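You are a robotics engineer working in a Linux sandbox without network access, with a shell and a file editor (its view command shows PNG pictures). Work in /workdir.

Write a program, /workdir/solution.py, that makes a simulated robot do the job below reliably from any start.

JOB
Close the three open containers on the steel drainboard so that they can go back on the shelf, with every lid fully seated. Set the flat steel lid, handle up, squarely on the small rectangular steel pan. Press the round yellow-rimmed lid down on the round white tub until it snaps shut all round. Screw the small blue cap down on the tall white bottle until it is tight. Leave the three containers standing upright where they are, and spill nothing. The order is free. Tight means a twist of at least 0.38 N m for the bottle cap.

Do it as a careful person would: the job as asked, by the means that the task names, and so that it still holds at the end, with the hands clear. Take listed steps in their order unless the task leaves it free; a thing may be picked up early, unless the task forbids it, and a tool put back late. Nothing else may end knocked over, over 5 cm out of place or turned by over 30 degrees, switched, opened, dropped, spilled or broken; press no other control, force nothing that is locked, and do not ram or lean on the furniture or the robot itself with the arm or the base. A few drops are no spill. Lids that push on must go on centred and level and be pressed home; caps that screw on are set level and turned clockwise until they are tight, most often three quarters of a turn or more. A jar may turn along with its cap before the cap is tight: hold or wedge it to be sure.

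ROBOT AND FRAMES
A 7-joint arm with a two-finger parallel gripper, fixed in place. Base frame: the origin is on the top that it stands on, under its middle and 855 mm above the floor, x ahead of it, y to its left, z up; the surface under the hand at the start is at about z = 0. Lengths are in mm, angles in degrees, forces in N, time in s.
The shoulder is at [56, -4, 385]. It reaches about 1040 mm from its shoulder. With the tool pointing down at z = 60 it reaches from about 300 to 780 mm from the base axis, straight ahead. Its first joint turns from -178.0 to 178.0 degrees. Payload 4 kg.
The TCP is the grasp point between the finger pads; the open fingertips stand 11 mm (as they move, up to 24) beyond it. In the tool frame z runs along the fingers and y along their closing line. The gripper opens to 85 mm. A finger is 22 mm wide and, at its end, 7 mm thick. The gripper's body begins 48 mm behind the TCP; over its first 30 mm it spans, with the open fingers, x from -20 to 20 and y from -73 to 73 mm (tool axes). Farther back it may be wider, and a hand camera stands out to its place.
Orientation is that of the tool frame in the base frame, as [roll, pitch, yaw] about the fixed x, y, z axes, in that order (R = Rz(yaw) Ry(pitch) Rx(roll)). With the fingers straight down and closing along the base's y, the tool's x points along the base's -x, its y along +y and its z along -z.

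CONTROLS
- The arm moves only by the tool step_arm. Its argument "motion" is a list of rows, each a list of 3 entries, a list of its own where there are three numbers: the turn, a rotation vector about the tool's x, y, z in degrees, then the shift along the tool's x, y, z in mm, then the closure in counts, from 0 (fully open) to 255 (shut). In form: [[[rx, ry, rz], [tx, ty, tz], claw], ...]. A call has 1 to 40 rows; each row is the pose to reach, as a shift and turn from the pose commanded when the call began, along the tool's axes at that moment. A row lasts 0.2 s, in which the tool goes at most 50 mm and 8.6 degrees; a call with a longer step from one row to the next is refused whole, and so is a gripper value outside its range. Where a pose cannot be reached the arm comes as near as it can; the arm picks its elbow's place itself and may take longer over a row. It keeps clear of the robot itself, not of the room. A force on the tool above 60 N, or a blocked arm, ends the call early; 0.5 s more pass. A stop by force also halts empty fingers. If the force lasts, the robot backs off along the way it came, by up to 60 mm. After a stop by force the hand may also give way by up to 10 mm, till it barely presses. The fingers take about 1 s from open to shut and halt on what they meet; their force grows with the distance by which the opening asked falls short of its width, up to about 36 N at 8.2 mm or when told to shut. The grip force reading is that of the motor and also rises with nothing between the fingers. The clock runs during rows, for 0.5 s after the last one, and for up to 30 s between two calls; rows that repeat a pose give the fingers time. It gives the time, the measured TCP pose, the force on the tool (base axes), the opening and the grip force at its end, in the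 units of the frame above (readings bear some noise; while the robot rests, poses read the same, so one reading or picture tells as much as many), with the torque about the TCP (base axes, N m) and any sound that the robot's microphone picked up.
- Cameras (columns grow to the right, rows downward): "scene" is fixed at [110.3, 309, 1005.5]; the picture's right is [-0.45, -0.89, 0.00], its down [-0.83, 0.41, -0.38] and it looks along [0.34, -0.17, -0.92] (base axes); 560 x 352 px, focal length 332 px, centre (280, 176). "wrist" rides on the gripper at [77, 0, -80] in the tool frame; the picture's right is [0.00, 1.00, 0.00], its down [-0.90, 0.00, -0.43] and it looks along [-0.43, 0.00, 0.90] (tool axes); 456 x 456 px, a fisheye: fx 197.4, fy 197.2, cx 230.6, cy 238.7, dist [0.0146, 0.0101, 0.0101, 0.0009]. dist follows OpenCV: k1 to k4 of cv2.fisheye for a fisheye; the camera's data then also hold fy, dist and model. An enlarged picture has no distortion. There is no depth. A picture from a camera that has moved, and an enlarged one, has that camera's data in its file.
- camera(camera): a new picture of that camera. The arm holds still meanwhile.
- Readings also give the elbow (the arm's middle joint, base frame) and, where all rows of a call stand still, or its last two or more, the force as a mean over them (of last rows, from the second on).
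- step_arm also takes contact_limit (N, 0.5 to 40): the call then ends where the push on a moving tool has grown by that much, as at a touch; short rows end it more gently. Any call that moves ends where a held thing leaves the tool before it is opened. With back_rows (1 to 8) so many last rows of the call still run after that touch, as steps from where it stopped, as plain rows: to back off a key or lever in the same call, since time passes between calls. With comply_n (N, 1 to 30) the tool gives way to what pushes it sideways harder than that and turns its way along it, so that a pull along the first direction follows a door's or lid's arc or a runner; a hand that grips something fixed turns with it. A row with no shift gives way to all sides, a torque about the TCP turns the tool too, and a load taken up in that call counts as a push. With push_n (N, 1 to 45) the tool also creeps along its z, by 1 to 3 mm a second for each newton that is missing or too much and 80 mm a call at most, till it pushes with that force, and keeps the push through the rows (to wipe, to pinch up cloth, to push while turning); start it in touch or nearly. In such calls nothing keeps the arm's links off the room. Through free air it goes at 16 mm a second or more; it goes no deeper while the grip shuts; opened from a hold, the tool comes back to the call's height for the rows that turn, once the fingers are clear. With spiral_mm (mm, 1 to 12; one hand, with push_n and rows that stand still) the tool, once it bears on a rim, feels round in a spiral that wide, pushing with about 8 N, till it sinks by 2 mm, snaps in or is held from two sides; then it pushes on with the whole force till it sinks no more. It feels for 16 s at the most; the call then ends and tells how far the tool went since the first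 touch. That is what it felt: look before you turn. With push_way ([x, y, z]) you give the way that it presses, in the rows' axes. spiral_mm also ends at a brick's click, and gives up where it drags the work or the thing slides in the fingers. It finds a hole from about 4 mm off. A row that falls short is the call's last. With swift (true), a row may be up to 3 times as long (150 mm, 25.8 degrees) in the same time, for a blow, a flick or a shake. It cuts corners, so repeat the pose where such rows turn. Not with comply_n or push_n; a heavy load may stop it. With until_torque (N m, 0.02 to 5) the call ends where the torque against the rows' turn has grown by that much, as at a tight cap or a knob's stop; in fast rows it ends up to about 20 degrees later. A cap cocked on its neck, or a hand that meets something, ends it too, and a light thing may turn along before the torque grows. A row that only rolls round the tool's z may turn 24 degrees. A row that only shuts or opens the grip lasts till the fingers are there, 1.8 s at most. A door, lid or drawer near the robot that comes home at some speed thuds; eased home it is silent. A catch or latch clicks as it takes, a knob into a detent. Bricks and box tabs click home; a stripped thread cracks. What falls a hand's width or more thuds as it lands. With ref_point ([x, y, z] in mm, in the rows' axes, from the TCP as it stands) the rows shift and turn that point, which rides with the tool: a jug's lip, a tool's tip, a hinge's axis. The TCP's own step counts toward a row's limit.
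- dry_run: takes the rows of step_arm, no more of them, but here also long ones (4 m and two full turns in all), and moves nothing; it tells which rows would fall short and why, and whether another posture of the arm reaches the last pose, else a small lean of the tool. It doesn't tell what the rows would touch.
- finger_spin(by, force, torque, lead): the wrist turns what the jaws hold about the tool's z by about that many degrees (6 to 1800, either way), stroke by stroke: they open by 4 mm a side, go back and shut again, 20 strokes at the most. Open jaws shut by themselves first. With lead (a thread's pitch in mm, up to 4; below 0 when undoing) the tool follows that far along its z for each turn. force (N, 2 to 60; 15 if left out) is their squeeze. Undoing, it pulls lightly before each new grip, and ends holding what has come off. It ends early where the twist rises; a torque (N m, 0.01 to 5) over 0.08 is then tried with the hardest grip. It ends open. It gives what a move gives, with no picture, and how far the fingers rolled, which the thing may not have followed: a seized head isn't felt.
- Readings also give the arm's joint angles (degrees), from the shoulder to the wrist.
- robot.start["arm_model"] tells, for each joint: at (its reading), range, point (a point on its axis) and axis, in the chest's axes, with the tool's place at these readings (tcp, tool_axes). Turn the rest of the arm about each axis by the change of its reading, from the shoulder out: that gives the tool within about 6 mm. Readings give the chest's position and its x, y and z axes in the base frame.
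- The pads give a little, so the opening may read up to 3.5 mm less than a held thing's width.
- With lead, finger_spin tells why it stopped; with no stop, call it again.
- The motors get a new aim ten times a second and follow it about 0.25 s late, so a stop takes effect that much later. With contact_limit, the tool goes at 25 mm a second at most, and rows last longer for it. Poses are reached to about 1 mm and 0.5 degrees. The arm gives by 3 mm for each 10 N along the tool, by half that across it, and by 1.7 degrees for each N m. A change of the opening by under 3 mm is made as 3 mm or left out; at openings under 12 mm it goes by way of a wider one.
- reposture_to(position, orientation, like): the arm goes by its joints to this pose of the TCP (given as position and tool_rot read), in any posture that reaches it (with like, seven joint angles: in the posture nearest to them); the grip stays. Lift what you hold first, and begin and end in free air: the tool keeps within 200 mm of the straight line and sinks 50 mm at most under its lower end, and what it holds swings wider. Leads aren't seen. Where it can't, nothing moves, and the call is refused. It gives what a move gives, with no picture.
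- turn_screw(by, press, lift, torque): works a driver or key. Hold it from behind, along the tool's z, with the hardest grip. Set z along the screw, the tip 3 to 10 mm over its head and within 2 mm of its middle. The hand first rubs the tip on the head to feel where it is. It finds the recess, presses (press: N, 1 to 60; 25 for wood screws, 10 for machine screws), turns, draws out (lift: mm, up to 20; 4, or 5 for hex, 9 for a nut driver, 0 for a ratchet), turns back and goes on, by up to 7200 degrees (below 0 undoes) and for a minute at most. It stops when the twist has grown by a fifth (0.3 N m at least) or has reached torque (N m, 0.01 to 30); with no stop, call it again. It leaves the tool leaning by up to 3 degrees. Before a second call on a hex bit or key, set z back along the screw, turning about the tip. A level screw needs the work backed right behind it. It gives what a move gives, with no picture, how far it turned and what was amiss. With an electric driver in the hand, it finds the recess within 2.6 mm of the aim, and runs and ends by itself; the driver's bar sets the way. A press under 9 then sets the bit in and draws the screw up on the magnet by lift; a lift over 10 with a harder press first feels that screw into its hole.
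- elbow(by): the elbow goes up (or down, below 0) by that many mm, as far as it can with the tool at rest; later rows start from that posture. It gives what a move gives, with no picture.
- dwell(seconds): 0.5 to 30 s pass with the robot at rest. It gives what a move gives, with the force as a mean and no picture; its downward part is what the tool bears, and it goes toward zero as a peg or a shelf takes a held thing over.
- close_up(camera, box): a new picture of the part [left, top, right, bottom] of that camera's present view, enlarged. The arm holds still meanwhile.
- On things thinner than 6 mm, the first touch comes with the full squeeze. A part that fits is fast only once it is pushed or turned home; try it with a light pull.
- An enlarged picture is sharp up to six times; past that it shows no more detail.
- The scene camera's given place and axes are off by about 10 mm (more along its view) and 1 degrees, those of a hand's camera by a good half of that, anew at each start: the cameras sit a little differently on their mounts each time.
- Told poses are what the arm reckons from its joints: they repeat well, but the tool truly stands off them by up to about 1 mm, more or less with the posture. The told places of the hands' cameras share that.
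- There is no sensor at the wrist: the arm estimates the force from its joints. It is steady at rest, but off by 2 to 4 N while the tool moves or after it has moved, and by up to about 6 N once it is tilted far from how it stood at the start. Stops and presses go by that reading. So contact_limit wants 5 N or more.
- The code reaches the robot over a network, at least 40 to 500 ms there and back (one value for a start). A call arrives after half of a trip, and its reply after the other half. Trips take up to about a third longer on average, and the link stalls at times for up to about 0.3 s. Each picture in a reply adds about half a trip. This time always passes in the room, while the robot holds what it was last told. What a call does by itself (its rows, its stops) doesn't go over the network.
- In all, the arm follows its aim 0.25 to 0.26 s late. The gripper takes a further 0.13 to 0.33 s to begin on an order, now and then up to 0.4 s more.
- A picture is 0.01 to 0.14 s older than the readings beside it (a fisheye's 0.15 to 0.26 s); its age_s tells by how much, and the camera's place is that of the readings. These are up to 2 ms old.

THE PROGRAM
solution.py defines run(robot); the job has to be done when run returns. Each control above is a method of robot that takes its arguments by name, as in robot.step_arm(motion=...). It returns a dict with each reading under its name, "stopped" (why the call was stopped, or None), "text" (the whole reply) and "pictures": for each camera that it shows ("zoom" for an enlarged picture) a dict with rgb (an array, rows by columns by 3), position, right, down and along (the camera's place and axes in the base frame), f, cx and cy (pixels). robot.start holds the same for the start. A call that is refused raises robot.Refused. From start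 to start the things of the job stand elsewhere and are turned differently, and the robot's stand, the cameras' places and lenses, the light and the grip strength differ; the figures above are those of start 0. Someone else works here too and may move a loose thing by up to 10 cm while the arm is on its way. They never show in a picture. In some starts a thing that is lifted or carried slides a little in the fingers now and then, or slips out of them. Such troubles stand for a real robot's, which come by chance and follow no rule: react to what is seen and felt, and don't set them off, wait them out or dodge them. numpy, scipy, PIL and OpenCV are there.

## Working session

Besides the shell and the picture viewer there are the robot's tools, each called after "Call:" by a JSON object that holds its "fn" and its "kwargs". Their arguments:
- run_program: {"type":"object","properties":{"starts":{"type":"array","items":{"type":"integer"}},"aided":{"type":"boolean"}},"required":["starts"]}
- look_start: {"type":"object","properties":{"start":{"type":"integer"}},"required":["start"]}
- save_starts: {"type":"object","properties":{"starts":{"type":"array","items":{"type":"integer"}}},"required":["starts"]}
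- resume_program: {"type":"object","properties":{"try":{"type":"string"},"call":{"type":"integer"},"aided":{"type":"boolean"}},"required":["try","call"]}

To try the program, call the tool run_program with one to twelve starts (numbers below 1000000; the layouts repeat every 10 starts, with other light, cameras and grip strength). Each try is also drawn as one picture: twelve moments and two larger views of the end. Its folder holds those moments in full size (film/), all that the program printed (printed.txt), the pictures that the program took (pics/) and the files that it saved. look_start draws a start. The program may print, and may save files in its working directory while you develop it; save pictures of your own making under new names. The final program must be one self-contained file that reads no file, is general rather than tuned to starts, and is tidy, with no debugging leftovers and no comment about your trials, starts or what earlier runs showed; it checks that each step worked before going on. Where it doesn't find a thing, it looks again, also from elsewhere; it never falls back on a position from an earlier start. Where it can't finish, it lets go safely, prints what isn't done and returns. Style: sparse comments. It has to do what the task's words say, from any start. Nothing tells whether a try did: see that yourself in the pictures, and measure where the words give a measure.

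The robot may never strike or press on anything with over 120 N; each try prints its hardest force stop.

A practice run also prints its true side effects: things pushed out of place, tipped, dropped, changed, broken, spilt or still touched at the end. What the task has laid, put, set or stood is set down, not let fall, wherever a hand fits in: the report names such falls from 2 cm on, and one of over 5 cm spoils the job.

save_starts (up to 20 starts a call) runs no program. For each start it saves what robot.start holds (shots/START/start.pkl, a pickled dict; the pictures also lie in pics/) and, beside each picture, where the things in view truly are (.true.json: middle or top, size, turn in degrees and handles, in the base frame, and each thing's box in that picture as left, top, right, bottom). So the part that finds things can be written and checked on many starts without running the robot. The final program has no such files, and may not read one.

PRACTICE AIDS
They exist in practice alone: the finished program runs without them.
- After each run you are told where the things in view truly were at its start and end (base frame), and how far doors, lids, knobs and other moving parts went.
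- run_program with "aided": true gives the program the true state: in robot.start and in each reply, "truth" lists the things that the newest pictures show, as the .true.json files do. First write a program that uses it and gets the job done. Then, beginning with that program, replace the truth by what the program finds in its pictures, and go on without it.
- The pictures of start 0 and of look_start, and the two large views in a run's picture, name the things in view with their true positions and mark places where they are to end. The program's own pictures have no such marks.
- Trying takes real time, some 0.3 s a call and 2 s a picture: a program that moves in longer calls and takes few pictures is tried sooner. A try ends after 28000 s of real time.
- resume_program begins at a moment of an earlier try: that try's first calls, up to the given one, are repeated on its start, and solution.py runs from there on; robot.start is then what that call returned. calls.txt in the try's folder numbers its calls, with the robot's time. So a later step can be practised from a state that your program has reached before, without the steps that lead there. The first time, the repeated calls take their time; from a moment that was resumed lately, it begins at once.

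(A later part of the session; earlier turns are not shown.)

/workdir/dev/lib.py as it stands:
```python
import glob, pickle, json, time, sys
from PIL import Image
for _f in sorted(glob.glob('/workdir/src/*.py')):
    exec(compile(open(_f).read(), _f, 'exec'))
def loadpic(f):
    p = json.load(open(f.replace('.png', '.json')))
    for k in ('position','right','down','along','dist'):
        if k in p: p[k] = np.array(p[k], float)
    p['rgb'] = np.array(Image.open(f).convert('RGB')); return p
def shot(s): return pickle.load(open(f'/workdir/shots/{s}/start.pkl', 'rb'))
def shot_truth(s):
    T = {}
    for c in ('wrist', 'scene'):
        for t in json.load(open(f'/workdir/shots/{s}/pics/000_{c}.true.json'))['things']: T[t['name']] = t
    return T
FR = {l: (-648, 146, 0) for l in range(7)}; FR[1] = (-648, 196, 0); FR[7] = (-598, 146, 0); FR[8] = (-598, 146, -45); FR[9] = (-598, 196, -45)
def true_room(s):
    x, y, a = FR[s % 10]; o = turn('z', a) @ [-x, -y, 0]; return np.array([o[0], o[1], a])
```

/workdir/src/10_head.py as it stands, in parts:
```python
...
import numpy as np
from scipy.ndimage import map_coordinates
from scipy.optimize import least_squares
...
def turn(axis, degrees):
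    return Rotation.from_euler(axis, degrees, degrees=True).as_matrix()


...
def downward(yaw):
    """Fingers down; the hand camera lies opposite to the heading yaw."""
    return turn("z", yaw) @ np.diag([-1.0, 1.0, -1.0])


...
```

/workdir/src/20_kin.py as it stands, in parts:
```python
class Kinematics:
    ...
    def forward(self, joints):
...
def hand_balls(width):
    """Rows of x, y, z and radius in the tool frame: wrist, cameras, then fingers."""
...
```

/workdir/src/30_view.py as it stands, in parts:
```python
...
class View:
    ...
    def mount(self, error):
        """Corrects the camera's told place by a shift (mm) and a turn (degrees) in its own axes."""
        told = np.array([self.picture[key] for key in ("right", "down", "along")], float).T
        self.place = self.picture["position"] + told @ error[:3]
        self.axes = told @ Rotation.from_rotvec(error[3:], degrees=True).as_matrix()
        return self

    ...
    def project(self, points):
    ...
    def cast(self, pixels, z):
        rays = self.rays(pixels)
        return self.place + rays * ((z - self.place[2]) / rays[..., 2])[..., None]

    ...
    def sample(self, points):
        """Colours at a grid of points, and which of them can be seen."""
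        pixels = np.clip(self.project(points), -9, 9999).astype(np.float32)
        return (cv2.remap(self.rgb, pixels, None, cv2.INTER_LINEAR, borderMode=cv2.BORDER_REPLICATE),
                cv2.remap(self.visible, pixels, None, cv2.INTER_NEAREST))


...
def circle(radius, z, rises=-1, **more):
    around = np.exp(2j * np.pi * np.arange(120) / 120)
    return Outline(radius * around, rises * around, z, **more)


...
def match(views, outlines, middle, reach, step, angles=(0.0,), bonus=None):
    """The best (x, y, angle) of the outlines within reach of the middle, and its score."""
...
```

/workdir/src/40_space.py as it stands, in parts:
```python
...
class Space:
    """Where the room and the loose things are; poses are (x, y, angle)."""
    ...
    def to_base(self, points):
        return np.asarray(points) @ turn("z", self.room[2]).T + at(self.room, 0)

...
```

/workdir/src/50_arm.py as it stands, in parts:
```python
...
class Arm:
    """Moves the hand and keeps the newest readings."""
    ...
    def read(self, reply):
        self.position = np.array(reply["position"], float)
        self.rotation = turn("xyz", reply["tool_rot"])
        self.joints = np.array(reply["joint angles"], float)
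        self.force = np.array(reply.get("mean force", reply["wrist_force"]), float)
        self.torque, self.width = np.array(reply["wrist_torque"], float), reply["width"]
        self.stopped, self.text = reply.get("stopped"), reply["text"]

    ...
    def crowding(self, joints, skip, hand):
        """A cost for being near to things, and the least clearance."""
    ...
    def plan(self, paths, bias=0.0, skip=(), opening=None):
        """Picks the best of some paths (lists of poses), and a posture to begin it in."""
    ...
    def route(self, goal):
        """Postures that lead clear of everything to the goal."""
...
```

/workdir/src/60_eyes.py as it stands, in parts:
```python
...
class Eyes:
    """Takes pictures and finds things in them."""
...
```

Call:
{"fn": "run_program", "kwargs": {"starts": [0,1,2,3,4,5,6,7,8,9,11,19], "aided": true}}

```text
start 0: the program ran to its end; ended at 149 s after 108 calls; force stops 0; side effects: none; picture: runs/019_start0/film.png
truly, at the start (base frame, mm): steel pan lid middle [305.0, 373.0, 18.0], turned -171.0 degrees; sixth size steel pan middle [574.0, 312.0, 33.0], turned -85.0 degrees; soda crystals tub middle [386.0, 177.0, 54.0], turned 112.0 degrees; pot detergent bottle middle [591.0, 80.0, 119.0], turned -173.0 degrees; lid middle [400.0, 19.0, 5.0], turned -90.0 degrees; bottle cap middle [280.0, 230.0, 9.0], turned -90.0 degrees
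truly, at the end (base frame, mm): steel pan lid middle [305.0, 373.0, 18.0], turned -171.0 degrees; sixth size steel pan middle [574.0, 312.0, 33.0], turned -85.0 degrees; soda crystals tub middle [386.0, 177.0, 54.0], turned 112.0 degrees; pot detergent bottle middle [591.0, 80.0, 119.0], turned -173.0 degrees; bottle cap middle [280.0, 230.0, 9.0], turned -90.0 degrees; lid middle [400.0, 19.0, 5.0], turned -90.0 degrees
truly, parts that move: left swing spout turns from -70 (shut) to 70 (open) degrees: -38 at the start, -38 to -38 on the way, -38 at the end; left mixer hot tap turns from 0 (shut) to 120 (open) degrees: 0 at the start, 0 to 0 on the way, 0 at the end; left mixer cold tap turns from 0 (shut) to 120 (open) degrees: 0 at the start, 0 to 0 on the way, 0 at the end
room [ 648.5638288  -148.73556123    0.        ]
room [ 6.43563829e+02 -1.43735561e+02  5.00000000e-01]

start 1: the program ran to its end; ended at 159 s after 105 calls; force stops 0; side effects: none; picture: runs/019_start1/film.png
truly, at the start (base frame, mm): steel pan lid middle [184.0, 315.0, 18.0], turned -96.0 degrees; sixth size steel pan middle [520.0, 347.0, 33.0], turned 23.0 degrees; soda crystals tub middle [597.0, 137.0, 54.0], turned 22.0 degrees; pot detergent bottle middle [346.0, 81.0, 119.0], turned -157.0 degrees
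truly, at the end (base frame, mm): steel pan lid middle [184.0, 315.0, 18.0], turned -96.0 degrees; sixth size steel pan middle [520.0, 347.0, 33.0], turned 23.0 degrees; soda crystals tub middle [597.0, 137.0, 54.0], turned 22.0 degrees; pot detergent bottle middle [346.0, 81.0, 119.0], turned -157.0 degrees; bottle cap middle [280.0, 180.0, 9.0], turned -90.0 degrees; lid middle [400.0, -108.0, 5.0], turned -90.0 degrees
truly, parts that move: left swing spout turns from -70 (shut) to 70 (open) degrees: -38 at the start, -38 to -38 on the way, -38 at the end; left mixer hot tap turns from 0 (shut) to 120 (open) degrees: 0 at the start, 0 to 0 on the way, 0 at the end
room [ 657. -196.    0.]
room [ 652. -196.    0.]

start 2: the program ran to its end; ended at 139 s after 99 calls; force stops 0; side effects: none; picture: runs/019_start2/film.png
truly, at the start (base frame, mm): steel pan lid middle [244.0, 455.0, 18.0], turned -101.0 degrees; sixth size steel pan middle [564.0, 412.0, 33.0], turned 114.0 degrees; soda crystals tub middle [445.0, 181.0, 54.0], turned 57.0 degrees; pot detergent bottle middle [581.0, 68.0, 119.0], turned -91.0 degrees; bottle cap middle [280.0, 230.0, 9.0], turned -90.0 degrees
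truly, at the end (base frame, mm): steel pan lid middle [244.0, 455.0, 18.0], turned -101.0 degrees; sixth size steel pan middle [564.0, 412.0, 33.0], turned 114.0 degrees; soda crystals tub middle [445.0, 181.0, 54.0], turned 57.0 degrees; pot detergent bottle middle [581.0, 68.0, 119.0], turned -91.0 degrees; bottle cap middle [280.0, 230.0, 9.0], turned -90.0 degrees; lid middle [400.0, 29.0, 5.0], turned -90.0 degrees
truly, parts that move: left swing spout turns from -70 (shut) to 70 (open) degrees: -38 at the start, -38 to -38 on the way, -38 at the end; left mixer hot tap turns from 0 (shut) to 120 (open) degrees: 0 at the start, 0 to 0 on the way, 0 at the end
room [ 6.46928659e+02 -1.33305113e+02 -5.00000000e-01]
room [ 641.92865943 -128.3051131     0.        ]

start 3: the program ran to its end; ended at 159 s after 107 calls; force stops 0; side effects: none; picture: runs/019_start3/film.png
truly, at the start (base frame, mm): steel pan lid middle [197.0, 435.0, 18.0], turned -126.0 degrees; sixth size steel pan middle [535.0, 425.0, 33.0], turned 176.0 degrees; soda crystals tub middle [428.0, 129.0, 54.0], turned 135.0 degrees; pot detergent bottle middle [558.0, -62.0, 119.0], turned -177.0 degrees
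truly, at the end (base frame, mm): steel pan lid middle [197.0, 435.0, 18.0], turned -126.0 degrees; sixth size steel pan middle [535.0, 425.0, 33.0], turned 176.0 degrees; soda crystals tub middle [428.0, 129.0, 54.0], turned 135.0 degrees; pot detergent bottle middle [558.0, -62.0, 119.0], turned -177.0 degrees; bottle cap middle [280.0, 230.0, 9.0], turned -90.0 degrees; lid middle [437.0, -20.0, 5.0], turned -90.0 degrees
truly, parts that move: left swing spout turns from -70 (shut) to 70 (open) degrees: -38 at the start, -38 to -38 on the way, -38 at the end; left mixer hot tap turns from 0 (shut) to 120 (open) degrees: 0 at the start, 0 to 0 on the way, 0 at the end; left mixer cold tap turns from 0 (shut) to 120 (open) degrees: 0 at the start, 0 to 0 on the way, 0 at the end
room [ 672.92865943 -139.3051131     1.        ]
room [ 642.92865943 -144.3051131     0.        ]

start 4: the program ran to its end; ended at 138 s after 103 calls; force stops 0; side effects: none; picture: runs/019_start4/film.png
truly, at the start (base frame, mm): steel pan lid middle [180.0, 363.0, 18.0], turned 3.0 degrees; sixth size steel pan middle [450.0, 437.0, 33.0], turned -117.0 degrees; soda crystals tub middle [418.0, 172.0, 54.0], turned -2.0 degrees; pot detergent bottle middle [550.0, 43.0, 119.0], turned -61.0 degrees
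truly, at the end (base frame, mm): steel pan lid middle [180.0, 363.0, 18.0], turned 3.0 degrees; sixth size steel pan middle [450.0, 437.0, 33.0], turned -117.0 degrees; soda crystals tub middle [418.0, 172.0, 54.0], turned -2.0 degrees; pot detergent bottle middle [550.0, 43.0, 119.0], turned -61.0 degrees; bottle cap middle [280.0, 230.0, 9.0], turned -90.0 degrees; lid middle [400.0, 9.0, 5.0], turned -90.0 degrees
truly, parts that move: left swing spout turns from -70 (shut) to 70 (open) degrees: -38 at the start, -38 to -38 on the way, -38 at the end; left mixer hot tap turns from 0 (shut) to 120 (open) degrees: 0 at the start, 0 to 0 on the way, 0 at the end
room [ 6.57e+02 -1.47e+02 -5.00e-01]
room [ 6.52e+02 -1.47e+02  5.00e-01]

start 5: the program ran to its end; ended at 152 s after 96 calls; force stops 0; side effects: none; picture: runs/019_start5/film.png
truly, at the start (base frame, mm): steel pan lid middle [205.0, 372.0, 18.0], turned 6.0 degrees; sixth size steel pan middle [433.0, 446.0, 33.0], turned 170.0 degrees; soda crystals tub middle [551.0, 271.0, 54.0], turned -6.0 degrees; pot detergent bottle middle [569.0, 41.0, 119.0], turned 168.0 degrees
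truly, at the end (base frame, mm): steel pan lid middle [205.0, 372.0, 18.0], turned 6.0 degrees; sixth size steel pan middle [433.0, 446.0, 33.0], turned 170.0 degrees; soda crystals tub middle [551.0, 271.0, 54.0], turned -6.0 degrees; pot detergent bottle middle [569.0, 41.0, 119.0], turned 168.0 degrees; bottle cap middle [280.0, 230.0, 9.0], turned -90.0 degrees; lid middle [400.0, 22.0, 5.0], turned -90.0 degrees
truly, parts that move: left swing spout turns from -70 (shut) to 70 (open) degrees: -38 at the start, -38 to -38 on the way, -38 at the end; left mixer hot tap turns from 0 (shut) to 120 (open) degrees: 0 at the start, 0 to 0 on the way, 0 at the end
room [ 662. -157.    0.]
room [ 662. -152.    1.]

start 6: the program ran to its end; ended at 6 s after 1 calls; force stops 0; side effects: none; picture: runs/019_start6/film.png
truly, at the start (base frame, mm): steel pan lid middle [121.0, 349.0, 18.0], turned 54.0 degrees; sixth size steel pan middle [543.0, 432.0, 33.0], turned -29.0 degrees; soda crystals tub middle [394.0, 219.0, 54.0], turned -178.0 degrees; pot detergent bottle middle [544.0, 170.0, 119.0], turned 141.0 degrees
truly, at the end (base frame, mm): steel pan lid middle [121.0, 349.0, 18.0], turned 54.0 degrees; sixth size steel pan middle [543.0, 432.0, 33.0], turned -29.0 degrees; soda crystals tub middle [394.0, 219.0, 54.0], turned -178.0 degrees; pot detergent bottle middle [544.0, 170.0, 119.0], turned 141.0 degrees
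room [ 6.57e+02 -1.47e+02  5.00e-01]
TROUBLE ['survey0'] no way to that posture: it found no way there; nothing moved

start 7: the program ran to its end; ended at 135 s after 106 calls; force stops 0; side effects: none; picture: runs/019_start7/film.png
truly, at the start (base frame, mm): steel pan lid middle [197.0, 383.0, 18.0], turned 98.0 degrees; sixth size steel pan middle [499.0, 377.0, 33.0], turned -83.0 degrees; soda crystals tub middle [519.0, 202.0, 54.0], turned 87.0 degrees; pot detergent bottle middle [543.0, 38.0, 119.0], turned 51.0 degrees
truly, at the end (base frame, mm): steel pan lid middle [197.0, 383.0, 18.0], turned 98.0 degrees; sixth size steel pan middle [499.0, 377.0, 33.0], turned -83.0 degrees; soda crystals tub middle [519.0, 202.0, 54.0], turned 87.0 degrees; pot detergent bottle middle [543.0, 38.0, 119.0], turned 51.0 degrees; bottle cap middle [230.0, 230.0, 9.0], turned -90.0 degrees; lid middle [393.0, -20.0, 5.0], turned -90.0 degrees
truly, parts that move: left swing spout turns from -70 (shut) to 70 (open) degrees: -38 at the start, -38 to -38 on the way, -38 at the end; left mixer hot tap turns from 0 (shut) to 120 (open) degrees: 0 at the start, 0 to 0 on the way, 0 at the end
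room [ 603. -136.    0.]
room [ 5.93e+02 -1.41e+02 -5.00e-01]

start 8: the program ran to its end; ended at 159 s after 107 calls; force stops 0; side effects: none; picture: runs/019_start8/film.png
truly, at the start (base frame, mm): steel pan lid middle [391.0, 233.0, 18.0], turned 10.0 degrees; sixth size steel pan middle [633.0, -90.0, 33.0], turned 130.0 degrees; soda crystals tub middle [457.0, -180.0, 54.0], turned -111.0 degrees; pot detergent bottle middle [374.0, -366.0, 119.0], turned 30.0 degrees
truly, at the end (base frame, mm): steel pan lid middle [391.0, 233.0, 18.0], turned 10.0 degrees; sixth size steel pan middle [633.0, -90.0, 33.0], turned 130.0 degrees; soda crystals tub middle [457.0, -180.0, 54.0], turned -111.0 degrees; pot detergent bottle middle [374.0, -366.0, 119.0], turned 30.0 degrees; bottle cap middle [325.0, 0.0, 9.0], turned -135.0 degrees; lid middle [265.0, -293.0, 5.0], turned -135.0 degrees
truly, parts that move: left swing spout turns from -70 (shut) to 70 (open) degrees: -38 at the start, -38 to -38 on the way, -38 at the end; left mixer hot tap turns from 0 (shut) to 120 (open) degrees: 0 at the start, 0 to 0 on the way, 0 at the end; left mixer cold tap turns from 0 (shut) to 120 (open) degrees: 0 at the start, 0 to 0 on the way, 0 at the end
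room [ 317.42135624 -514.39610307  -45.        ]
room [ 312.42135624 -519.39610307  -44.5       ]

start 9: the program ran to its end; ended at 171 s after 113 calls; force stops 0; side effects: none; picture: runs/019_start9/film.png
truly, at the start (base frame, mm): steel pan lid middle [385.0, 153.0, 18.0], turned 69.0 degrees; sixth size steel pan middle [559.0, -30.0, 33.0], turned 20.0 degrees; soda crystals tub middle [383.0, -192.0, 54.0], turned 167.0 degrees; pot detergent bottle middle [291.0, -390.0, 119.0], turned -92.0 degrees; left swing spout middle [100.0, -640.0, 201.0], turned to -38.0 degrees (shut -70.0, open 70.0); left mixer hot tap middle [180.0, -647.0, 158.0], turned to 0.0 degrees (shut 0.0, open 120.0); lid middle [224.0, -271.0, 5.0], turned -135.0 degrees
truly, at the end (base frame, mm): steel pan lid middle [385.0, 153.0, 18.0], turned 69.0 degrees; sixth size steel pan middle [559.0, -30.0, 33.0], turned 20.0 degrees; soda crystals tub middle [383.0, -192.0, 54.0], turned 167.0 degrees; pot detergent bottle middle [291.0, -390.0, 119.0], turned -92.0 degrees; bottle cap middle [290.0, -35.0, 9.0], turned -135.0 degrees; lid middle [224.0, -271.0, 5.0], turned -135.0 degrees
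truly, parts that move: left swing spout turns from -70 (shut) to 70 (open) degrees: -38 at the start, -38 to -38 on the way, -38 at the end; left mixer hot tap turns from 0 (shut) to 120 (open) degrees: 0 at the start, 0 to 0 on the way, 0 at the end; left mixer cold tap turns from 0 (shut) to 120 (open) degrees: 0 at the start, 0 to 0 on the way, 0 at the end
room [ 333.42135624 -566.39610307  -43.5       ]
room [ 278.42135624 -556.39610307  -45.        ]

start 11: the program ran to its end; ended at 143 s after 99 calls; force stops 0; side effects: none; picture: runs/019_start11/film.png
truly, at the start (base frame, mm): steel pan lid middle [184.0, 315.0, 18.0], turned -96.0 degrees; sixth size steel pan middle [520.0, 347.0, 33.0], turned 23.0 degrees; soda crystals tub middle [597.0, 137.0, 54.0], turned 22.0 degrees; pot detergent bottle middle [346.0, 81.0, 119.0], turned -157.0 degrees
truly, at the end (base frame, mm): steel pan lid middle [184.0, 315.0, 18.0], turned -96.0 degrees; sixth size steel pan middle [520.0, 347.0, 33.0], turned 23.0 degrees; soda crystals tub middle [597.0, 137.0, 54.0], turned 22.0 degrees; pot detergent bottle middle [346.0, 81.0, 119.0], turned -157.0 degrees; bottle cap middle [280.0, 180.0, 9.0], turned -90.0 degrees; lid middle [400.0, -108.0, 5.0], turned -90.0 degrees
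truly, parts that move: left swing spout turns from -70 (shut) to 70 (open) degrees: -38 at the start, -38 to -38 on the way, -38 at the end; left mixer hot tap turns from 0 (shut) to 120 (open) degrees: 0 at the start, 0 to 0 on the way, 0 at the end; left mixer cold tap turns from 0 (shut) to 120 (open) degrees: 0 at the start, 0 to 0 on the way, 0 at the end
room [ 666. -212.    0.]
room [ 666. -207.    1.]

start 19: the program ran to its end; ended at 174 s after 114 calls; force stops 0; side effects: none; picture: runs/019_start19/film.png
truly, at the start (base frame, mm): steel pan lid middle [385.0, 153.0, 18.0], turned 69.0 degrees; sixth size steel pan middle [559.0, -30.0, 33.0], turned 20.0 degrees; soda crystals tub middle [383.0, -192.0, 54.0], turned 167.0 degrees; pot detergent bottle middle [291.0, -390.0, 119.0], turned -92.0 degrees; lid middle [224.0, -271.0, 5.0], turned -135.0 degrees
truly, at the end (base frame, mm): steel pan lid middle [385.0, 153.0, 18.0], turned 69.0 degrees; sixth size steel pan middle [559.0, -30.0, 33.0], turned 20.0 degrees; soda crystals tub middle [426.0, -243.0, 54.0], turned 164.0 degrees; pot detergent bottle middle [291.0, -390.0, 119.0], turned -92.0 degrees; bottle cap middle [290.0, -35.0, 9.0], turned -135.0 degrees; lid middle [224.0, -271.0, 5.0], turned -135.0 degrees
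truly, parts that move: left swing spout turns from -70 (shut) to 70 (open) degrees: -38 at the start, -38 to -38 on the way, -38 at the end; left mixer hot tap turns from 0 (shut) to 120 (open) degrees: 0 at the start, 0 to 0 on the way, 0 at the end
room [ 270.42135624 -582.39610307  -45.5       ]
room [ 295.42135624 -552.39610307  -44.5       ]
```

Call:
{"fn": "run_program", "kwargs": {"starts": [10,12,13,14,15,16,17,18,21,28,29,36], "aided": true}}

```text
start 10: the program ran to its end; ended at 162 s after 106 calls; force stops 0; side effects: none; picture: runs/020_start10/film.png
truly, at the start (base frame, mm): steel pan lid middle [305.0, 373.0, 18.0], turned -171.0 degrees; sixth size steel pan middle [574.0, 312.0, 33.0], turned -85.0 degrees; soda crystals tub middle [386.0, 177.0, 54.0], turned 112.0 degrees; pot detergent bottle middle [591.0, 80.0, 119.0], turned -173.0 degrees
truly, at the end (base frame, mm): steel pan lid middle [305.0, 373.0, 18.0], turned -171.0 degrees; sixth size steel pan middle [574.0, 312.0, 33.0], turned -85.0 degrees; soda crystals tub middle [386.0, 177.0, 54.0], turned 112.0 degrees; pot detergent bottle middle [591.0, 80.0, 119.0], turned -173.0 degrees; bottle cap middle [280.0, 230.0, 9.0], turned -90.0 degrees; lid middle [400.0, 19.0, 5.0], turned -90.0 degrees
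truly, parts that move: left swing spout turns from -70 (shut) to 70 (open) degrees: -38 at the start, -38 to -38 on the way, -38 at the end; left mixer hot tap turns from 0 (shut) to 120 (open) degrees: 0 at the start, 0 to 0 on the way, 0 at the end
room [ 636. -142.    0.]
room [ 661.  -152.     1.5]

start 12: the program ran to its end; ended at 174 s after 107 calls; force stops 0; side effects: none; picture: runs/020_start12/film.png
truly, at the start (base frame, mm): steel pan lid middle [244.0, 455.0, 18.0], turned -101.0 degrees; sixth size steel pan middle [564.0, 412.0, 33.0], turned 114.0 degrees; soda crystals tub middle [445.0, 181.0, 54.0], turned 57.0 degrees; pot detergent bottle middle [581.0, 68.0, 119.0], turned -91.0 degrees
truly, at the end (base frame, mm): steel pan lid middle [244.0, 455.0, 18.0], turned -101.0 degrees; sixth size steel pan middle [564.0, 412.0, 33.0], turned 114.0 degrees; soda crystals tub middle [445.0, 181.0, 54.0], turned 57.0 degrees; pot detergent bottle middle [581.0, 68.0, 119.0], turned -91.0 degrees; bottle cap middle [280.0, 230.0, 9.0], turned -90.0 degrees; lid middle [400.0, 29.0, 5.0], turned -90.0 degrees
truly, parts that move: left swing spout turns from -70 (shut) to 70 (open) degrees: -38 at the start, -38 to -38 on the way, -38 at the end; left mixer hot tap turns from 0 (shut) to 120 (open) degrees: 0 at the start, 0 to 0 on the way, 0 at the end
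room [ 626.92865943 -148.3051131    -2.        ]
room [ 636.92865943 -138.3051131    -1.5       ]

start 13: the program ran to its end; ended at 140 s after 106 calls; force stops 0; side effects: none; picture: runs/020_start13/film.png
truly, at the start (base frame, mm): steel pan lid middle [197.0, 435.0, 18.0], turned -126.0 degrees; sixth size steel pan middle [535.0, 425.0, 33.0], turned 176.0 degrees; soda crystals tub middle [428.0, 129.0, 54.0], turned 135.0 degrees; pot detergent bottle middle [558.0, -62.0, 119.0], turned -177.0 degrees
truly, at the end (base frame, mm): steel pan lid middle [197.0, 435.0, 18.0], turned -126.0 degrees; sixth size steel pan middle [535.0, 425.0, 33.0], turned 176.0 degrees; soda crystals tub middle [428.0, 129.0, 54.0], turned 135.0 degrees; pot detergent bottle middle [558.0, -62.0, 119.0], turned -177.0 degrees; bottle cap middle [280.0, 230.0, 9.0], turned -90.0 degrees; lid middle [437.0, -20.0, 5.0], turned -90.0 degrees
truly, parts that move: left swing spout turns from -70 (shut) to 70 (open) degrees: -38 at the start, -38 to -38 on the way, -38 at the end; left mixer hot tap turns from 0 (shut) to 120 (open) degrees: 0 at the start, 0 to 0 on the way, 0 at the end; left mixer cold tap turns from 0 (shut) to 120 (open) degrees: 0 at the start, 0 to 0 on the way, 0 at the end
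room [ 6.46e+02 -1.47e+02 -5.00e-01]
room [ 6.51e+02 -1.52e+02 -5.00e-01]

start 14: the program ran to its end; ended at 192 s after 113 calls; force stops 0; side effects: none; picture: runs/020_start14/film.png
truly, at the start (base frame, mm): steel pan lid middle [180.0, 363.0, 18.0], turned 3.0 degrees; sixth size steel pan middle [450.0, 437.0, 33.0], turned -117.0 degrees; soda crystals tub middle [418.0, 172.0, 54.0], turned -2.0 degrees; pot detergent bottle middle [550.0, 43.0, 119.0], turned -61.0 degrees; left swing spout middle [573.0, -332.0, 201.0], turned to -38.0 degrees (shut -70.0, open 70.0)
truly, at the end (base frame, mm): steel pan lid middle [180.0, 363.0, 18.0], turned 3.0 degrees; sixth size steel pan middle [450.0, 437.0, 33.0], turned -117.0 degrees; soda crystals tub middle [418.0, 172.0, 54.0], turned -2.0 degrees; pot detergent bottle middle [550.0, 43.0, 119.0], turned -61.0 degrees; bottle cap middle [280.0, 230.0, 9.0], turned -90.0 degrees; lid middle [400.0, 9.0, 5.0], turned -90.0 degrees
truly, parts that move: left swing spout turns from -70 (shut) to 70 (open) degrees: -38 at the start, -38 to -38 on the way, -38 at the end; left mixer hot tap turns from 0 (shut) to 120 (open) degrees: 0 at the start, 0 to 0 on the way, 0 at the end
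room [ 6.53563829e+02 -1.64735561e+02  5.00000000e-01]
room [ 648.5638288  -154.73556123   -1.        ]

start 15: the program ran to its end; ended at 134 s after 102 calls; force stops 0; side effects: none; picture: runs/020_start15/film.png
truly, at the start (base frame, mm): steel pan lid middle [205.0, 372.0, 18.0], turned 6.0 degrees; sixth size steel pan middle [433.0, 446.0, 33.0], turned 170.0 degrees; soda crystals tub middle [551.0, 271.0, 54.0], turned -6.0 degrees; pot detergent bottle middle [569.0, 41.0, 119.0], turned 168.0 degrees
truly, at the end (base frame, mm): steel pan lid middle [205.0, 372.0, 18.0], turned 6.0 degrees; sixth size steel pan middle [433.0, 446.0, 33.0], turned 170.0 degrees; soda crystals tub middle [551.0, 271.0, 54.0], turned -6.0 degrees; pot detergent bottle middle [569.0, 41.0, 119.0], turned 168.0 degrees; bottle cap middle [280.0, 230.0, 9.0], turned -90.0 degrees; lid middle [400.0, 22.0, 5.0], turned -90.0 degrees
truly, parts that move: left swing spout turns from -70 (shut) to 70 (open) degrees: -38 at the start, -38 to -38 on the way, -38 at the end; left mixer hot tap turns from 0 (shut) to 120 (open) degrees: 0 at the start, 0 to 0 on the way, 0 at the end; left mixer cold tap turns from 0 (shut) to 120 (open) degrees: 0 at the start, 0 to 0 on the way, 0 at the end
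room [ 646. -136.    0.]
room [ 641. -141.    0.]

start 16: the program ran to its end; ended at 157 s after 104 calls; force stops 0; side effects: none; picture: runs/020_start16/film.png
truly, at the start (base frame, mm): steel pan lid middle [121.0, 349.0, 18.0], turned 54.0 degrees; sixth size steel pan middle [543.0, 432.0, 33.0], turned -29.0 degrees; soda crystals tub middle [394.0, 219.0, 54.0], turned -178.0 degrees; pot detergent bottle middle [544.0, 170.0, 119.0], turned 141.0 degrees; bottle cap middle [280.0, 230.0, 9.0], turned -90.0 degrees; lid middle [400.0, 50.0, 5.0], turned -90.0 degrees
truly, at the end (base frame, mm): steel pan lid middle [121.0, 349.0, 18.0], turned 54.0 degrees; sixth size steel pan middle [543.0, 432.0, 33.0], turned -29.0 degrees; soda crystals tub middle [394.0, 219.0, 54.0], turned -178.0 degrees; pot detergent bottle middle [544.0, 170.0, 119.0], turned 141.0 degrees; bottle cap middle [280.0, 230.0, 9.0], turned -90.0 degrees; lid middle [400.0, 50.0, 5.0], turned -90.0 degrees
truly, parts that move: left swing spout turns from -70 (shut) to 70 (open) degrees: -38 at the start, -38 to -38 on the way, -38 at the end; left mixer hot tap turns from 0 (shut) to 120 (open) degrees: 0 at the start, 0 to 0 on the way, 0 at the end
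room [ 667. -147.    1.]
room [ 6.52e+02 -1.42e+02  5.00e-01]

start 17: the program ran to its end; ended at 172 s after 112 calls; force stops 0; side effects: none; picture: runs/020_start17/film.png
truly, at the start (base frame, mm): steel pan lid middle [197.0, 383.0, 18.0], turned 98.0 degrees; sixth size steel pan middle [499.0, 377.0, 33.0], turned -83.0 degrees; soda crystals tub middle [519.0, 202.0, 54.0], turned 87.0 degrees; pot detergent bottle middle [543.0, 38.0, 119.0], turned 51.0 degrees; left mixer hot tap middle [585.0, -280.0, 158.0], turned to 0.0 degrees (shut 0.0, open 120.0); left swing spout middle [523.0, -332.0, 201.0], turned to -38.0 degrees (shut -70.0, open 70.0); lid middle [393.0, -20.0, 5.0], turned -90.0 degrees
truly, at the end (base frame, mm): steel pan lid middle [197.0, 383.0, 18.0], turned 98.0 degrees; sixth size steel pan middle [499.0, 377.0, 33.0], turned -83.0 degrees; soda crystals tub middle [519.0, 202.0, 54.0], turned 87.0 degrees; pot detergent bottle middle [543.0, 38.0, 119.0], turned 51.0 degrees; bottle cap middle [230.0, 230.0, 9.0], turned -90.0 degrees; lid middle [393.0, -20.0, 5.0], turned -90.0 degrees
truly, parts that move: left mixer hot tap turns from 0 (shut) to 120 (open) degrees: 0 at the start, 0 to 0 on the way, 0 at the end; left swing spout turns from -70 (shut) to 70 (open) degrees: -38 at the start, -38 to -38 on the way, -38 at the end
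room [ 6.00563829e+02 -1.49735561e+02  5.00000000e-01]
room [ 6.05563829e+02 -1.44735561e+02 -5.00000000e-01]

start 18: the program ran to its end; ended at 157 s after 113 calls; force stops 0; side effects: none; picture: runs/020_start18/film.png
truly, at the start (base frame, mm): steel pan lid middle [391.0, 233.0, 18.0], turned 10.0 degrees; sixth size steel pan middle [633.0, -90.0, 33.0], turned 130.0 degrees; soda crystals tub middle [457.0, -180.0, 54.0], turned -111.0 degrees; pot detergent bottle middle [374.0, -366.0, 119.0], turned 30.0 degrees; bottle cap middle [325.0, 0.0, 9.0], turned -135.0 degrees
truly, at the end (base frame, mm): steel pan lid middle [391.0, 233.0, 18.0], turned 10.0 degrees; sixth size steel pan middle [633.0, -90.0, 33.0], turned 130.0 degrees; soda crystals tub middle [457.0, -180.0, 54.0], turned -111.0 degrees; pot detergent bottle middle [374.0, -366.0, 119.0], turned 30.0 degrees; bottle cap middle [325.0, 0.0, 9.0], turned -135.0 degrees; lid middle [265.0, -293.0, 5.0], turned -135.0 degrees
truly, parts that move: left swing spout turns from -70 (shut) to 70 (open) degrees: -38 at the start, -38 to -38 on the way, -38 at the end; left mixer hot tap turns from 0 (shut) to 120 (open) degrees: 0 at the start, 0 to 0 on the way, 0 at the end
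room [ 318.42135624 -508.39610307  -45.5       ]
room [ 323.42135624 -513.39610307  -44.        ]

start 21: the program ran to its end; ended at 142 s after 95 calls; force stops 0; side effects: none; picture: runs/020_start21/film.png
truly, at the start (base frame, mm): steel pan lid middle [184.0, 315.0, 18.0], turned -96.0 degrees; sixth size steel pan middle [520.0, 347.0, 33.0], turned 23.0 degrees; soda crystals tub middle [597.0, 137.0, 54.0], turned 22.0 degrees; pot detergent bottle middle [346.0, 81.0, 119.0], turned -157.0 degrees; bottle cap middle [280.0, 180.0, 9.0], turned -90.0 degrees
truly, at the end (base frame, mm): steel pan lid middle [184.0, 315.0, 18.0], turned -96.0 degrees; sixth size steel pan middle [520.0, 347.0, 33.0], turned 23.0 degrees; soda crystals tub middle [597.0, 137.0, 54.0], turned 22.0 degrees; pot detergent bottle middle [346.0, 81.0, 119.0], turned -157.0 degrees; bottle cap middle [280.0, 180.0, 9.0], turned -90.0 degrees; lid middle [400.0, -108.0, 5.0], turned -90.0 degrees
truly, parts that move: left swing spout turns from -70 (shut) to 70 (open) degrees: -38 at the start, -38 to -38 on the way, -38 at the end; left mixer hot tap turns from 0 (shut) to 120 (open) degrees: 0 at the start, 0 to 0 on the way, 0 at the end; left mixer cold tap turns from 0 (shut) to 120 (open) degrees: 0 at the start, 0 to 0 on the way, 0 at the end
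room [ 663. -195.    2.]
room [ 6.63e+02 -2.10e+02  5.00e-01]

start 28: the program ran to its end; ended at 182 s after 121 calls; force stops 0; side effects: none; picture: runs/020_start28/film.png
truly, at the start (base frame, mm): steel pan lid middle [391.0, 233.0, 18.0], turned 10.0 degrees; sixth size steel pan middle [633.0, -90.0, 33.0], turned 130.0 degrees; soda crystals tub middle [457.0, -180.0, 54.0], turned -111.0 degrees; pot detergent bottle middle [374.0, -366.0, 119.0], turned 30.0 degrees
truly, at the end (base frame, mm): steel pan lid middle [391.0, 233.0, 18.0], turned 10.0 degrees; sixth size steel pan middle [633.0, -90.0, 33.0], turned 130.0 degrees; soda crystals tub middle [457.0, -180.0, 54.0], turned -111.0 degrees; pot detergent bottle middle [374.0, -366.0, 119.0], turned 30.0 degrees; bottle cap middle [325.0, 0.0, 9.0], turned -135.0 degrees; lid middle [265.0, -293.0, 5.0], turned -135.0 degrees
truly, parts that move: left swing spout turns from -70 (shut) to 70 (open) degrees: -38 at the start, -38 to -38 on the way, -38 at the end; left mixer hot tap turns from 0 (shut) to 120 (open) degrees: 0 at the start, 0 to 0 on the way, 0 at the end
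room [ 308.53394179 -511.12252241  -43.5       ]
room [ 313.53394179 -511.12252241  -45.5       ]

start 29: the program ran to its end; ended at 146 s after 108 calls; force stops 0; side effects: none; picture: runs/020_start29/film.png
truly, at the start (base frame, mm): steel pan lid middle [385.0, 153.0, 18.0], turned 69.0 degrees; sixth size steel pan middle [559.0, -30.0, 33.0], turned 20.0 degrees; soda crystals tub middle [383.0, -192.0, 54.0], turned 167.0 degrees; pot detergent bottle middle [291.0, -390.0, 119.0], turned -92.0 degrees; bottle cap middle [290.0, -35.0, 9.0], turned -135.0 degrees
truly, at the end (base frame, mm): steel pan lid middle [385.0, 153.0, 18.0], turned 69.0 degrees; sixth size steel pan middle [559.0, -30.0, 33.0], turned 20.0 degrees; soda crystals tub middle [383.0, -192.0, 54.0], turned 167.0 degrees; pot detergent bottle middle [291.0, -390.0, 119.0], turned -92.0 degrees; bottle cap middle [290.0, -35.0, 9.0], turned -135.0 degrees; lid middle [224.0, -271.0, 5.0], turned -135.0 degrees
truly, parts that move: left swing spout turns from -70 (shut) to 70 (open) degrees: -38 at the start, -38 to -38 on the way, -38 at the end; left mixer hot tap turns from 0 (shut) to 120 (open) degrees: 0 at the start, 0 to 0 on the way, 0 at the end
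room [ 284.92114458 -582.92536624  -44.        ]
room [ 279.92114458 -567.92536624  -44.        ]

start 36: the program ran to its end; ended at 136 s after 100 calls; force stops 0; side effects: none; picture: runs/020_start36/film.png
truly, at the start (base frame, mm): steel pan lid middle [121.0, 349.0, 18.0], turned 54.0 degrees; sixth size steel pan middle [543.0, 432.0, 33.0], turned -29.0 degrees; soda crystals tub middle [394.0, 219.0, 54.0], turned -178.0 degrees; pot detergent bottle middle [544.0, 170.0, 119.0], turned 141.0 degrees; bottle cap middle [280.0, 230.0, 9.0], turned -90.0 degrees
truly, at the end (base frame, mm): steel pan lid middle [121.0, 349.0, 18.0], turned 54.0 degrees; sixth size steel pan middle [543.0, 432.0, 33.0], turned -29.0 degrees; soda crystals tub middle [394.0, 219.0, 54.0], turned -178.0 degrees; pot detergent bottle middle [544.0, 170.0, 119.0], turned 141.0 degrees; bottle cap middle [280.0, 230.0, 9.0], turned -90.0 degrees; lid middle [400.0, 50.0, 5.0], turned -90.0 degrees
truly, parts that move: left swing spout turns from -70 (shut) to 70 (open) degrees: -38 at the start, -38 to -38 on the way, -38 at the end; left mixer hot tap turns from 0 (shut) to 120 (open) degrees: 0 at the start, 0 to 0 on the way, 0 at the end
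room [ 626.92865943 -149.3051131    -2.5       ]
room [ 636.92865943 -139.3051131     0.        ]
```

```bash
cd /workdir; cat runs/019_start6/calls.txt | cut -c1-400
python - <<'E'
exec(open('/workdir/dev/lib.py').read())
d = shot(6); print(d['joint angles'], d['position'], d['elbow'])
for s in range(40): print(s, shot(s)['joint angles'], end='; ')
E
```

```text
[77.7, 17.8, 2.5, 78.1, -0.7, 84.1, 104.8] [166.0, 428.6, 443.5] [93.0, 124.9, 785.2]
0 [-48.3, 14.8, -83.4, 99.7, 14.9, 79.0, 142.1]; 1 [-130.3, -29.8, -71.2, 91.1, -28.5, 98.1, -122.7]; 2 [36.1, 19.8, -9.7, 84.5, 3.3, 76.0, 134.1]; 3 [117.9, -19.5, 76.9, 94.1, 18.9, 90.5, 138.3]; 4 [113.4, -22.1, 75.0, 94.3, 21.3, 91.6, 141.1]; 5 [74.1, 13.0, 5.3, 78.4, -1.2, 88.7, 111.1]; 6 [77.7, 17.8, 2.5, 78.1, -0.7, 84.1, 104.8]; 7 [66.4, 12.1, -1.6, 81.1, 0.4, 86.8, 111.9]; 8 [-23.6, 1.1, 6.5, 92.1, -0.1, 86.9, -149.9]; 9 [-68.0, 20.0, 0.9, 92.6, -0.3, 67.3, -111.0]; 10 [40.9, 13.4, 1.7, 77.6, -0.5, 89.0, 140.8]; 11 [-53.4, 13.1, -86.1, 92.6, 13.2, 86.6, 146.5]; 12 [71.5, 16.0, 10.7, 79.1, -2.9, 85.1, 119.0]; 13 [29.7, 14.5, -15.2, 80.9, 3.8, 85.1, 135.2]; 14 [-7.5, 0.3, 3.2, 92.7, -0.1, 86.8, -169.4]; 15 [45.9, 15.4, 2.1, 75.0, -0.5, 89.6, 136.1]; 16 [24.9, 16.4, -19.4, 90.6, 5.6, 73.9, 135.0]; 17 [-53.5, 40.1, -81.7, 96.5, 40.4, 79.6, 145.5]; 18 [-45.4, 40.4, -88.6, 97.1, 40.6, 83.7, 131.9]; 19 [-3.5, 39.4, 66.6, 81.8, -36.1, 81.9, -110.0]; 20 [50.1, 14.1, 2.6, 79.4, -0.6, 86.4, 132.7]; 21 [38.4, 15.3, -7.6, 88.2, 2.1, 76.5, 133.9]; 22 [60.0, 18.2, -4.6, 89.6, 1.5, 72.2, 115.2]; 23 [70.8, 5.2, 0.2, 88.1, 0.0, 86.7, 109.4]; 24 [-9.1, 3.4, 13.5, 108.2, -0.9, 68.6, -157.1]; 25 [69.9, 5.2, 0.1, 89.1, 0.0, 85.6, 110.1]; 26 [-112.4, -28.0, -72.5, 91.4, -26.8, 96.8, -141.3]; 27 [-137.9, -46.4, -90.1, 91.8, -46.6, 88.7, -130.8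]; 28 [-123.8, -30.3, -70.7, 91.3, -28.8, 98.4, -128.7]; 29 [-48.6, 42.3, -94.8, 87.3, 42.4, 95.2, 136.8]; 30 [38.7, 15.6, -7.2, 89.5, 2.0, 75.0, 134.0]; 31 [-125.4, -29.4, -71.6, 91.2, -28.0, 97.7, -127.8]; 32 [-71.3, 29.9, -103.8, 92.8, 29.1, 94.4, 148.0]; 33 [22.7, 3.1, -14.5, 99.3, 0.8, 77.6, 142.6]; 34 [22.5, 24.3, 53.1, 95.6, -20.4, 70.4, -144.9]; 35 [-112.9, -29.2, -71.4, 91.4, -27.8, 97.7, -140.0]; 36 [67.6, 19.2, -6.5, 87.3, 2.2, 73.6, 105.5]; 37 [-132.5, -45.6, -71.6, 110.9, -42.8, 87.7, -110.1]; 38 [39.9, 21.2, 63.2, 96.5, -19.6, 74.4, -152.9]; 39 [126.1, -41.1, 79.4, 99.9, 40.3, 89.3, 129.6]; cat: runs/019_start6/calls.txt: No such file or directory
```

```bash
cd /workdir; ls runs/019_start6; cat > /tmp/t.py <<'E'
exec(open('/workdir/dev/lib.py').read())
np.set_printoptions(precision=1, suppress=True, linewidth=150)
class R: start = shot(6)
space = Space(); arm = Arm(R, space); space.room = np.array([657, -147, .5])
T = shot_truth(6)
yaws = np.arange(-45, 46, 15)
i, g = arm.plan([[(space.to_base((-340, 520, 400)), downward(space.room[2] -20 + d) @ turn('y', -25))] for d in yaws], bias=np.abs(yaws) / 4)
k = arm.route(g); print(i, k); print(arm.kinematics.forward(k)[0]); print(arm.crowding(k, (), hand_balls(85)))
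E
python /tmp/t.py; grep -c . runs/019_start0/calls.txt; head -12 runs/019_start0/calls.txt | cut -c1-250
```

```text
film
film.png
log.pkl
pics
printed.txt
solution.py
3 [[ 77.7  17.8   2.5  78.1  -0.7  84.1 104.8]
 [ 77.6  18.1   4.   82.2   7.5  80.3  97.2]
 [ 77.6  18.4   5.5  86.2  15.7  76.5  89.6]
 [ 77.5  18.8   6.9  90.3  23.9  72.8  82. ]]
[[166.2 429.  443.6]
 [217.9 410.4 422.5]
 [267.  390.2 408.2]
 [312.5 370.  400. ]]
(array([0., 0., 0., 0.]), array([47.7, 47.9, 48.2, 48.5]))
108
1 8.3 s reposture_to
2 10.1 s reposture_to
3 11.9 s reposture_to
4 14.0 s reposture_to
5 15.0 s step_arm
6 16.0 s step_arm
7 16.1 s camera
8 16.2 s camera
9 18.5 s reposture_to
10 20.5 s reposture_to
11 22.5 s reposture_to
12 23.5 s step_arm
```

```bash
cd /workdir; sed -i 's/from scipy.ndimage import map_coordinates/from scipy.ndimage import gaussian_filter1d/' src/10_head.py; cat >> src/30_view.py <<'E'
def trace(view, outline, pose, reach):
    """Pixels of the clearest edge within reach of the outline's points, where there is one."""
    spin = np.exp(1j * np.radians(pose[2]))
    points, normals = complex(*pose[:2]) + outline.points * spin, outline.normals * spin
    offsets = np.arange(-reach - 2, reach + 2, 0.2)
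    grid = points[:, None] + normals[:, None] * offsets
    rgb, visible = view.sample(np.dstack([grid.real, grid.imag, np.full(grid.shape, outline.z)]))
    slope = gaussian_filter1d(outline.tone(rgb), 3, axis=1, order=1)[:, 10:-10] * 5
    slope = slope if outline.signed else np.abs(slope)
    edge = points + normals * offsets[10 + slope.argmax(1)]
    edge = edge[visible.all(1) & (slope.max(1) > max(0.03, 0.25 * np.percentile(slope.max(1), 75)))]
    return view.project(np.column_stack([edge.real, edge.imag, np.full(len(edge), outline.z)]))


E
cat >> dev/lib.py <<'E'
np.set_printoptions(precision=2, suppress=True, linewidth=170)
DATA = sorted([f for f in glob.glob('/workdir/runs/019_*/log.pkl') + glob.glob('/workdir/runs/020_*/log.pkl') if '019_start6/' not in f], key=lambda f: int(f.split('start')[1].split('/')[0]))
def load(f):
    d = pickle.load(open(f, 'rb')); s = int(f.split('start')[1].split('/')[0])
    class R: start = dict(d['start'], pictures=dict(wrist=d['log'][0]['pic']))
    arm = Arm(R, Space()); eyes = Eyes(R, arm)
    try: eyes.error = pickle.load(open('/workdir/dev/cal.pkl', 'rb'))[s]
    except Exception: pass
    L = {e['tag']: e for e in d['log']}
    def view(tag, masked=True):
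        e = L[tag]; arm.joints, arm.width, arm.position, arm.rotation = e['joints'], e['width'], e['position'], e['rotation']
        return eyes.view(e['pic'], 'scene' if tag.endswith('scene') else 'wrist', masked)
    return s, L, view, eyes
E
cat > dev/c1.py <<'E'
exec(open('dev/lib.py').read())
for f in DATA[:12]:
    s, L, view, eyes = load(f); eyes.error = np.zeros(6)
    off = np.array([e['rotation'].T @ (e['pic']['position'] - e['position']) for t, e in L.items() if t.endswith('wrist')])
    V = [view(f'cal{k} zoom', False) for k in range(5)]; tr = L['cal4 zoom']['truth']['lid']
    out = []
    for R0, rises in ((59, -1), (50, 1)):
        O = circle(R0, 9.5, rises, tone=yellowness)
        px = []
        for v in V:
            p, sc = match([v], [circle(59, 9.5, tone=yellowness), circle(50, 9.5, 1, tone=yellowness)], tr, 40, 2); px.append(trace(v, O, p, 5))
        def res(x):
            r = [np.linalg.norm(v.mount(x[:6]).cast(p, x[9])[:, :2] - x[6:8], axis=1) - x[8] for v, p in zip(V, px)]
            return np.r_[np.concatenate(r), x[:3] / 6, x[3:6] / .6, (x[9] - 9.5) * 100]
        r = least_squares(res, np.r_[np.zeros(6), tr[:2], R0, 9.5], loss='soft_l1', f_scale=.5)
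        print(s, r.x[:6], r.x[6:8] - tr[:2], r.x[8:], 'rms', r.fun.std().round(2), [len(p) for p in px])
        for v in V: v.mount(np.zeros(6))
    print('   told offset', off.mean(0), off.std(0))
E
python dev/c1.py
```

```text
0 [-4.04  2.12 -8.29 -0.04  0.21  0.07] [-0.07 -1.55] [58.19  9.5 ] rms 0.13 [120, 120, 120, 120, 120]
0 [-4.01  2.84 -8.7   0.02  0.19  0.1 ] [-0.03 -1.39] [48.3  9.5] rms 0.11 [120, 120, 120, 120, 120]
   told offset [ 77.12  -0.68 -78.59] [1.14 0.7  0.17]
1 [-2.83  1.39  6.78  0.23 -0.2  -0.04] [-0.24  0.55] [58.47  9.5 ] rms 0.23 [120, 120, 120, 120, 120]
1 [-2.86  1.79  6.83  0.27 -0.17 -0.09] [-0.3   0.74] [48.36  9.5 ] rms 0.2 [120, 120, 120, 120, 120]
   told offset [ 77.26   0.45 -78.97] [0.88 0.7  0.22]
2 [ -4.49  -4.27 -11.49  -0.3   -0.86   0.07] [-0.85 -0.17] [58.24  9.5 ] rms 0.22 [120, 120, 120, 120, 120]
2 [ -4.49  -3.34 -12.22  -0.24  -0.86   0.05] [-0.82 -0.03] [48.35  9.5 ] rms 0.18 [120, 120, 120, 120, 120]
   told offset [ 77.42  -0.08 -79.18] [0.54 0.72 0.24]
3 [  6.32   3.13 -10.23  -0.58  -0.04   0.62] [-0.87  1.04] [57.98  9.5 ] rms 0.33 [120, 120, 120, 120, 120]
3 [  6.24   3.62 -10.16  -0.53   0.05   0.47] [-0.8   1.14] [48.05  9.5 ] rms 0.3 [120, 120, 120, 120, 120]
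   told offset [ 76.86   0.66 -79.02] [0.76 0.59 0.14]
4 [ 0.42  0.54 -4.46 -0.14  0.04  0.21] [ 0.8  -0.39] [58.14  9.5 ] rms 0.14 [120, 120, 120, 120, 120]
4 [ 0.38  1.11 -4.57 -0.1   0.08  0.14] [ 0.84 -0.27] [48.19  9.5 ] rms 0.11 [120, 120, 120, 120, 120]
   told offset [ 76.81  -0.07 -78.55] [0.7  1.21 0.23]
5 [ 6.3  -1.14  4.04  0.24 -0.55 -0.16] [0.32 0.08] [58.24  9.5 ] rms 0.14 [120, 120, 120, 120, 120]
5 [ 6.17 -0.71  3.94  0.27 -0.51 -0.2 ] [0.36 0.18] [48.34  9.5 ] rms 0.11 [120, 120, 120, 120, 120]
   told offset [ 76.84   0.14 -78.86] [0.61 0.84 0.21]
7 [-4.44 -0.85  1.03 -0.32 -0.05 -0.24] [-2.26 -0.47] [58.12  9.5 ] rms 0.15 [120, 120, 120, 120, 120]
7 [-4.47 -0.24  0.92 -0.27 -0.03 -0.27] [-2.2  -0.35] [48.15  9.5 ] rms 0.12 [120, 120, 120, 120, 120]
   told offset [ 77.83   0.01 -78.76] [0.74 1.05 0.25]
8 [ -4.03   4.56 -14.42   0.27   0.37   0.17] [-2.44  0.78] [58.16  9.5 ] rms 0.28 [120, 64, 65, 120, 120]
8 [ -4.02   5.56 -15.35   0.32   0.37   0.14] [-2.34  0.8 ] [48.18  9.5 ] rms 0.28 [120, 62, 63, 120, 120]
   told offset [ 77.75   0.18 -78.82] [0.81 0.86 0.29]
9 [ 1.97  7.16 -9.97 -0.16  0.16  0.06] [-0.4   1.12] [58.21  9.5 ] rms 0.17 [120, 120, 120, 120, 120]
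9 [ 1.97  6.27 -8.28 -0.2   0.13  0.11] [-0.31  1.13] [47.95  9.5 ] rms 0.18 [120, 120, 120, 120, 120]
   told offset [ 77.48   0.42 -78.84] [0.97 0.99 0.34]
10 [ 3.04 -3.33 -3.08 -0.05 -0.01  0.08] [0.46 1.11] [58.27  9.5 ] rms 0.16 [120, 120, 120, 120, 120]
10 [ 3.   -2.73 -3.29 -0.   -0.01  0.07] [0.5  1.25] [48.31  9.5 ] rms 0.17 [120, 120, 120, 120, 120]
   told offset [ 77.02   0.49 -79.01] [0.84 0.48 0.19]
11 [-0.91 -3.81  8.37 -0.    0.19  0.26] [-1.15 -1.49] [58.32  9.5 ] rms 0.18 [120, 120, 120, 120, 120]
11 [-0.9  -3.5   8.74  0.04  0.14  0.38] [-1.14 -1.31] [48.17  9.5 ] rms 0.16 [120, 120, 120, 120, 120]
   told offset [ 77.51  -0.44 -78.8 ] [0.93 0.94 0.27]
12 [-7.68  0.45 -1.73 -0.72 -0.16 -0.25] [ 0.32 -1.56] [58.21  9.5 ] rms 0.35 [120, 120, 120, 120, 120]
12 [-7.62  1.18 -1.96 -0.66 -0.14 -0.31] [ 0.4  -1.45] [48.3  9.5] rms 0.35 [120, 120, 120, 120, 120]
   told offset [ 76.78   0.06 -78.99] [0.63 0.73 0.2 ]
```

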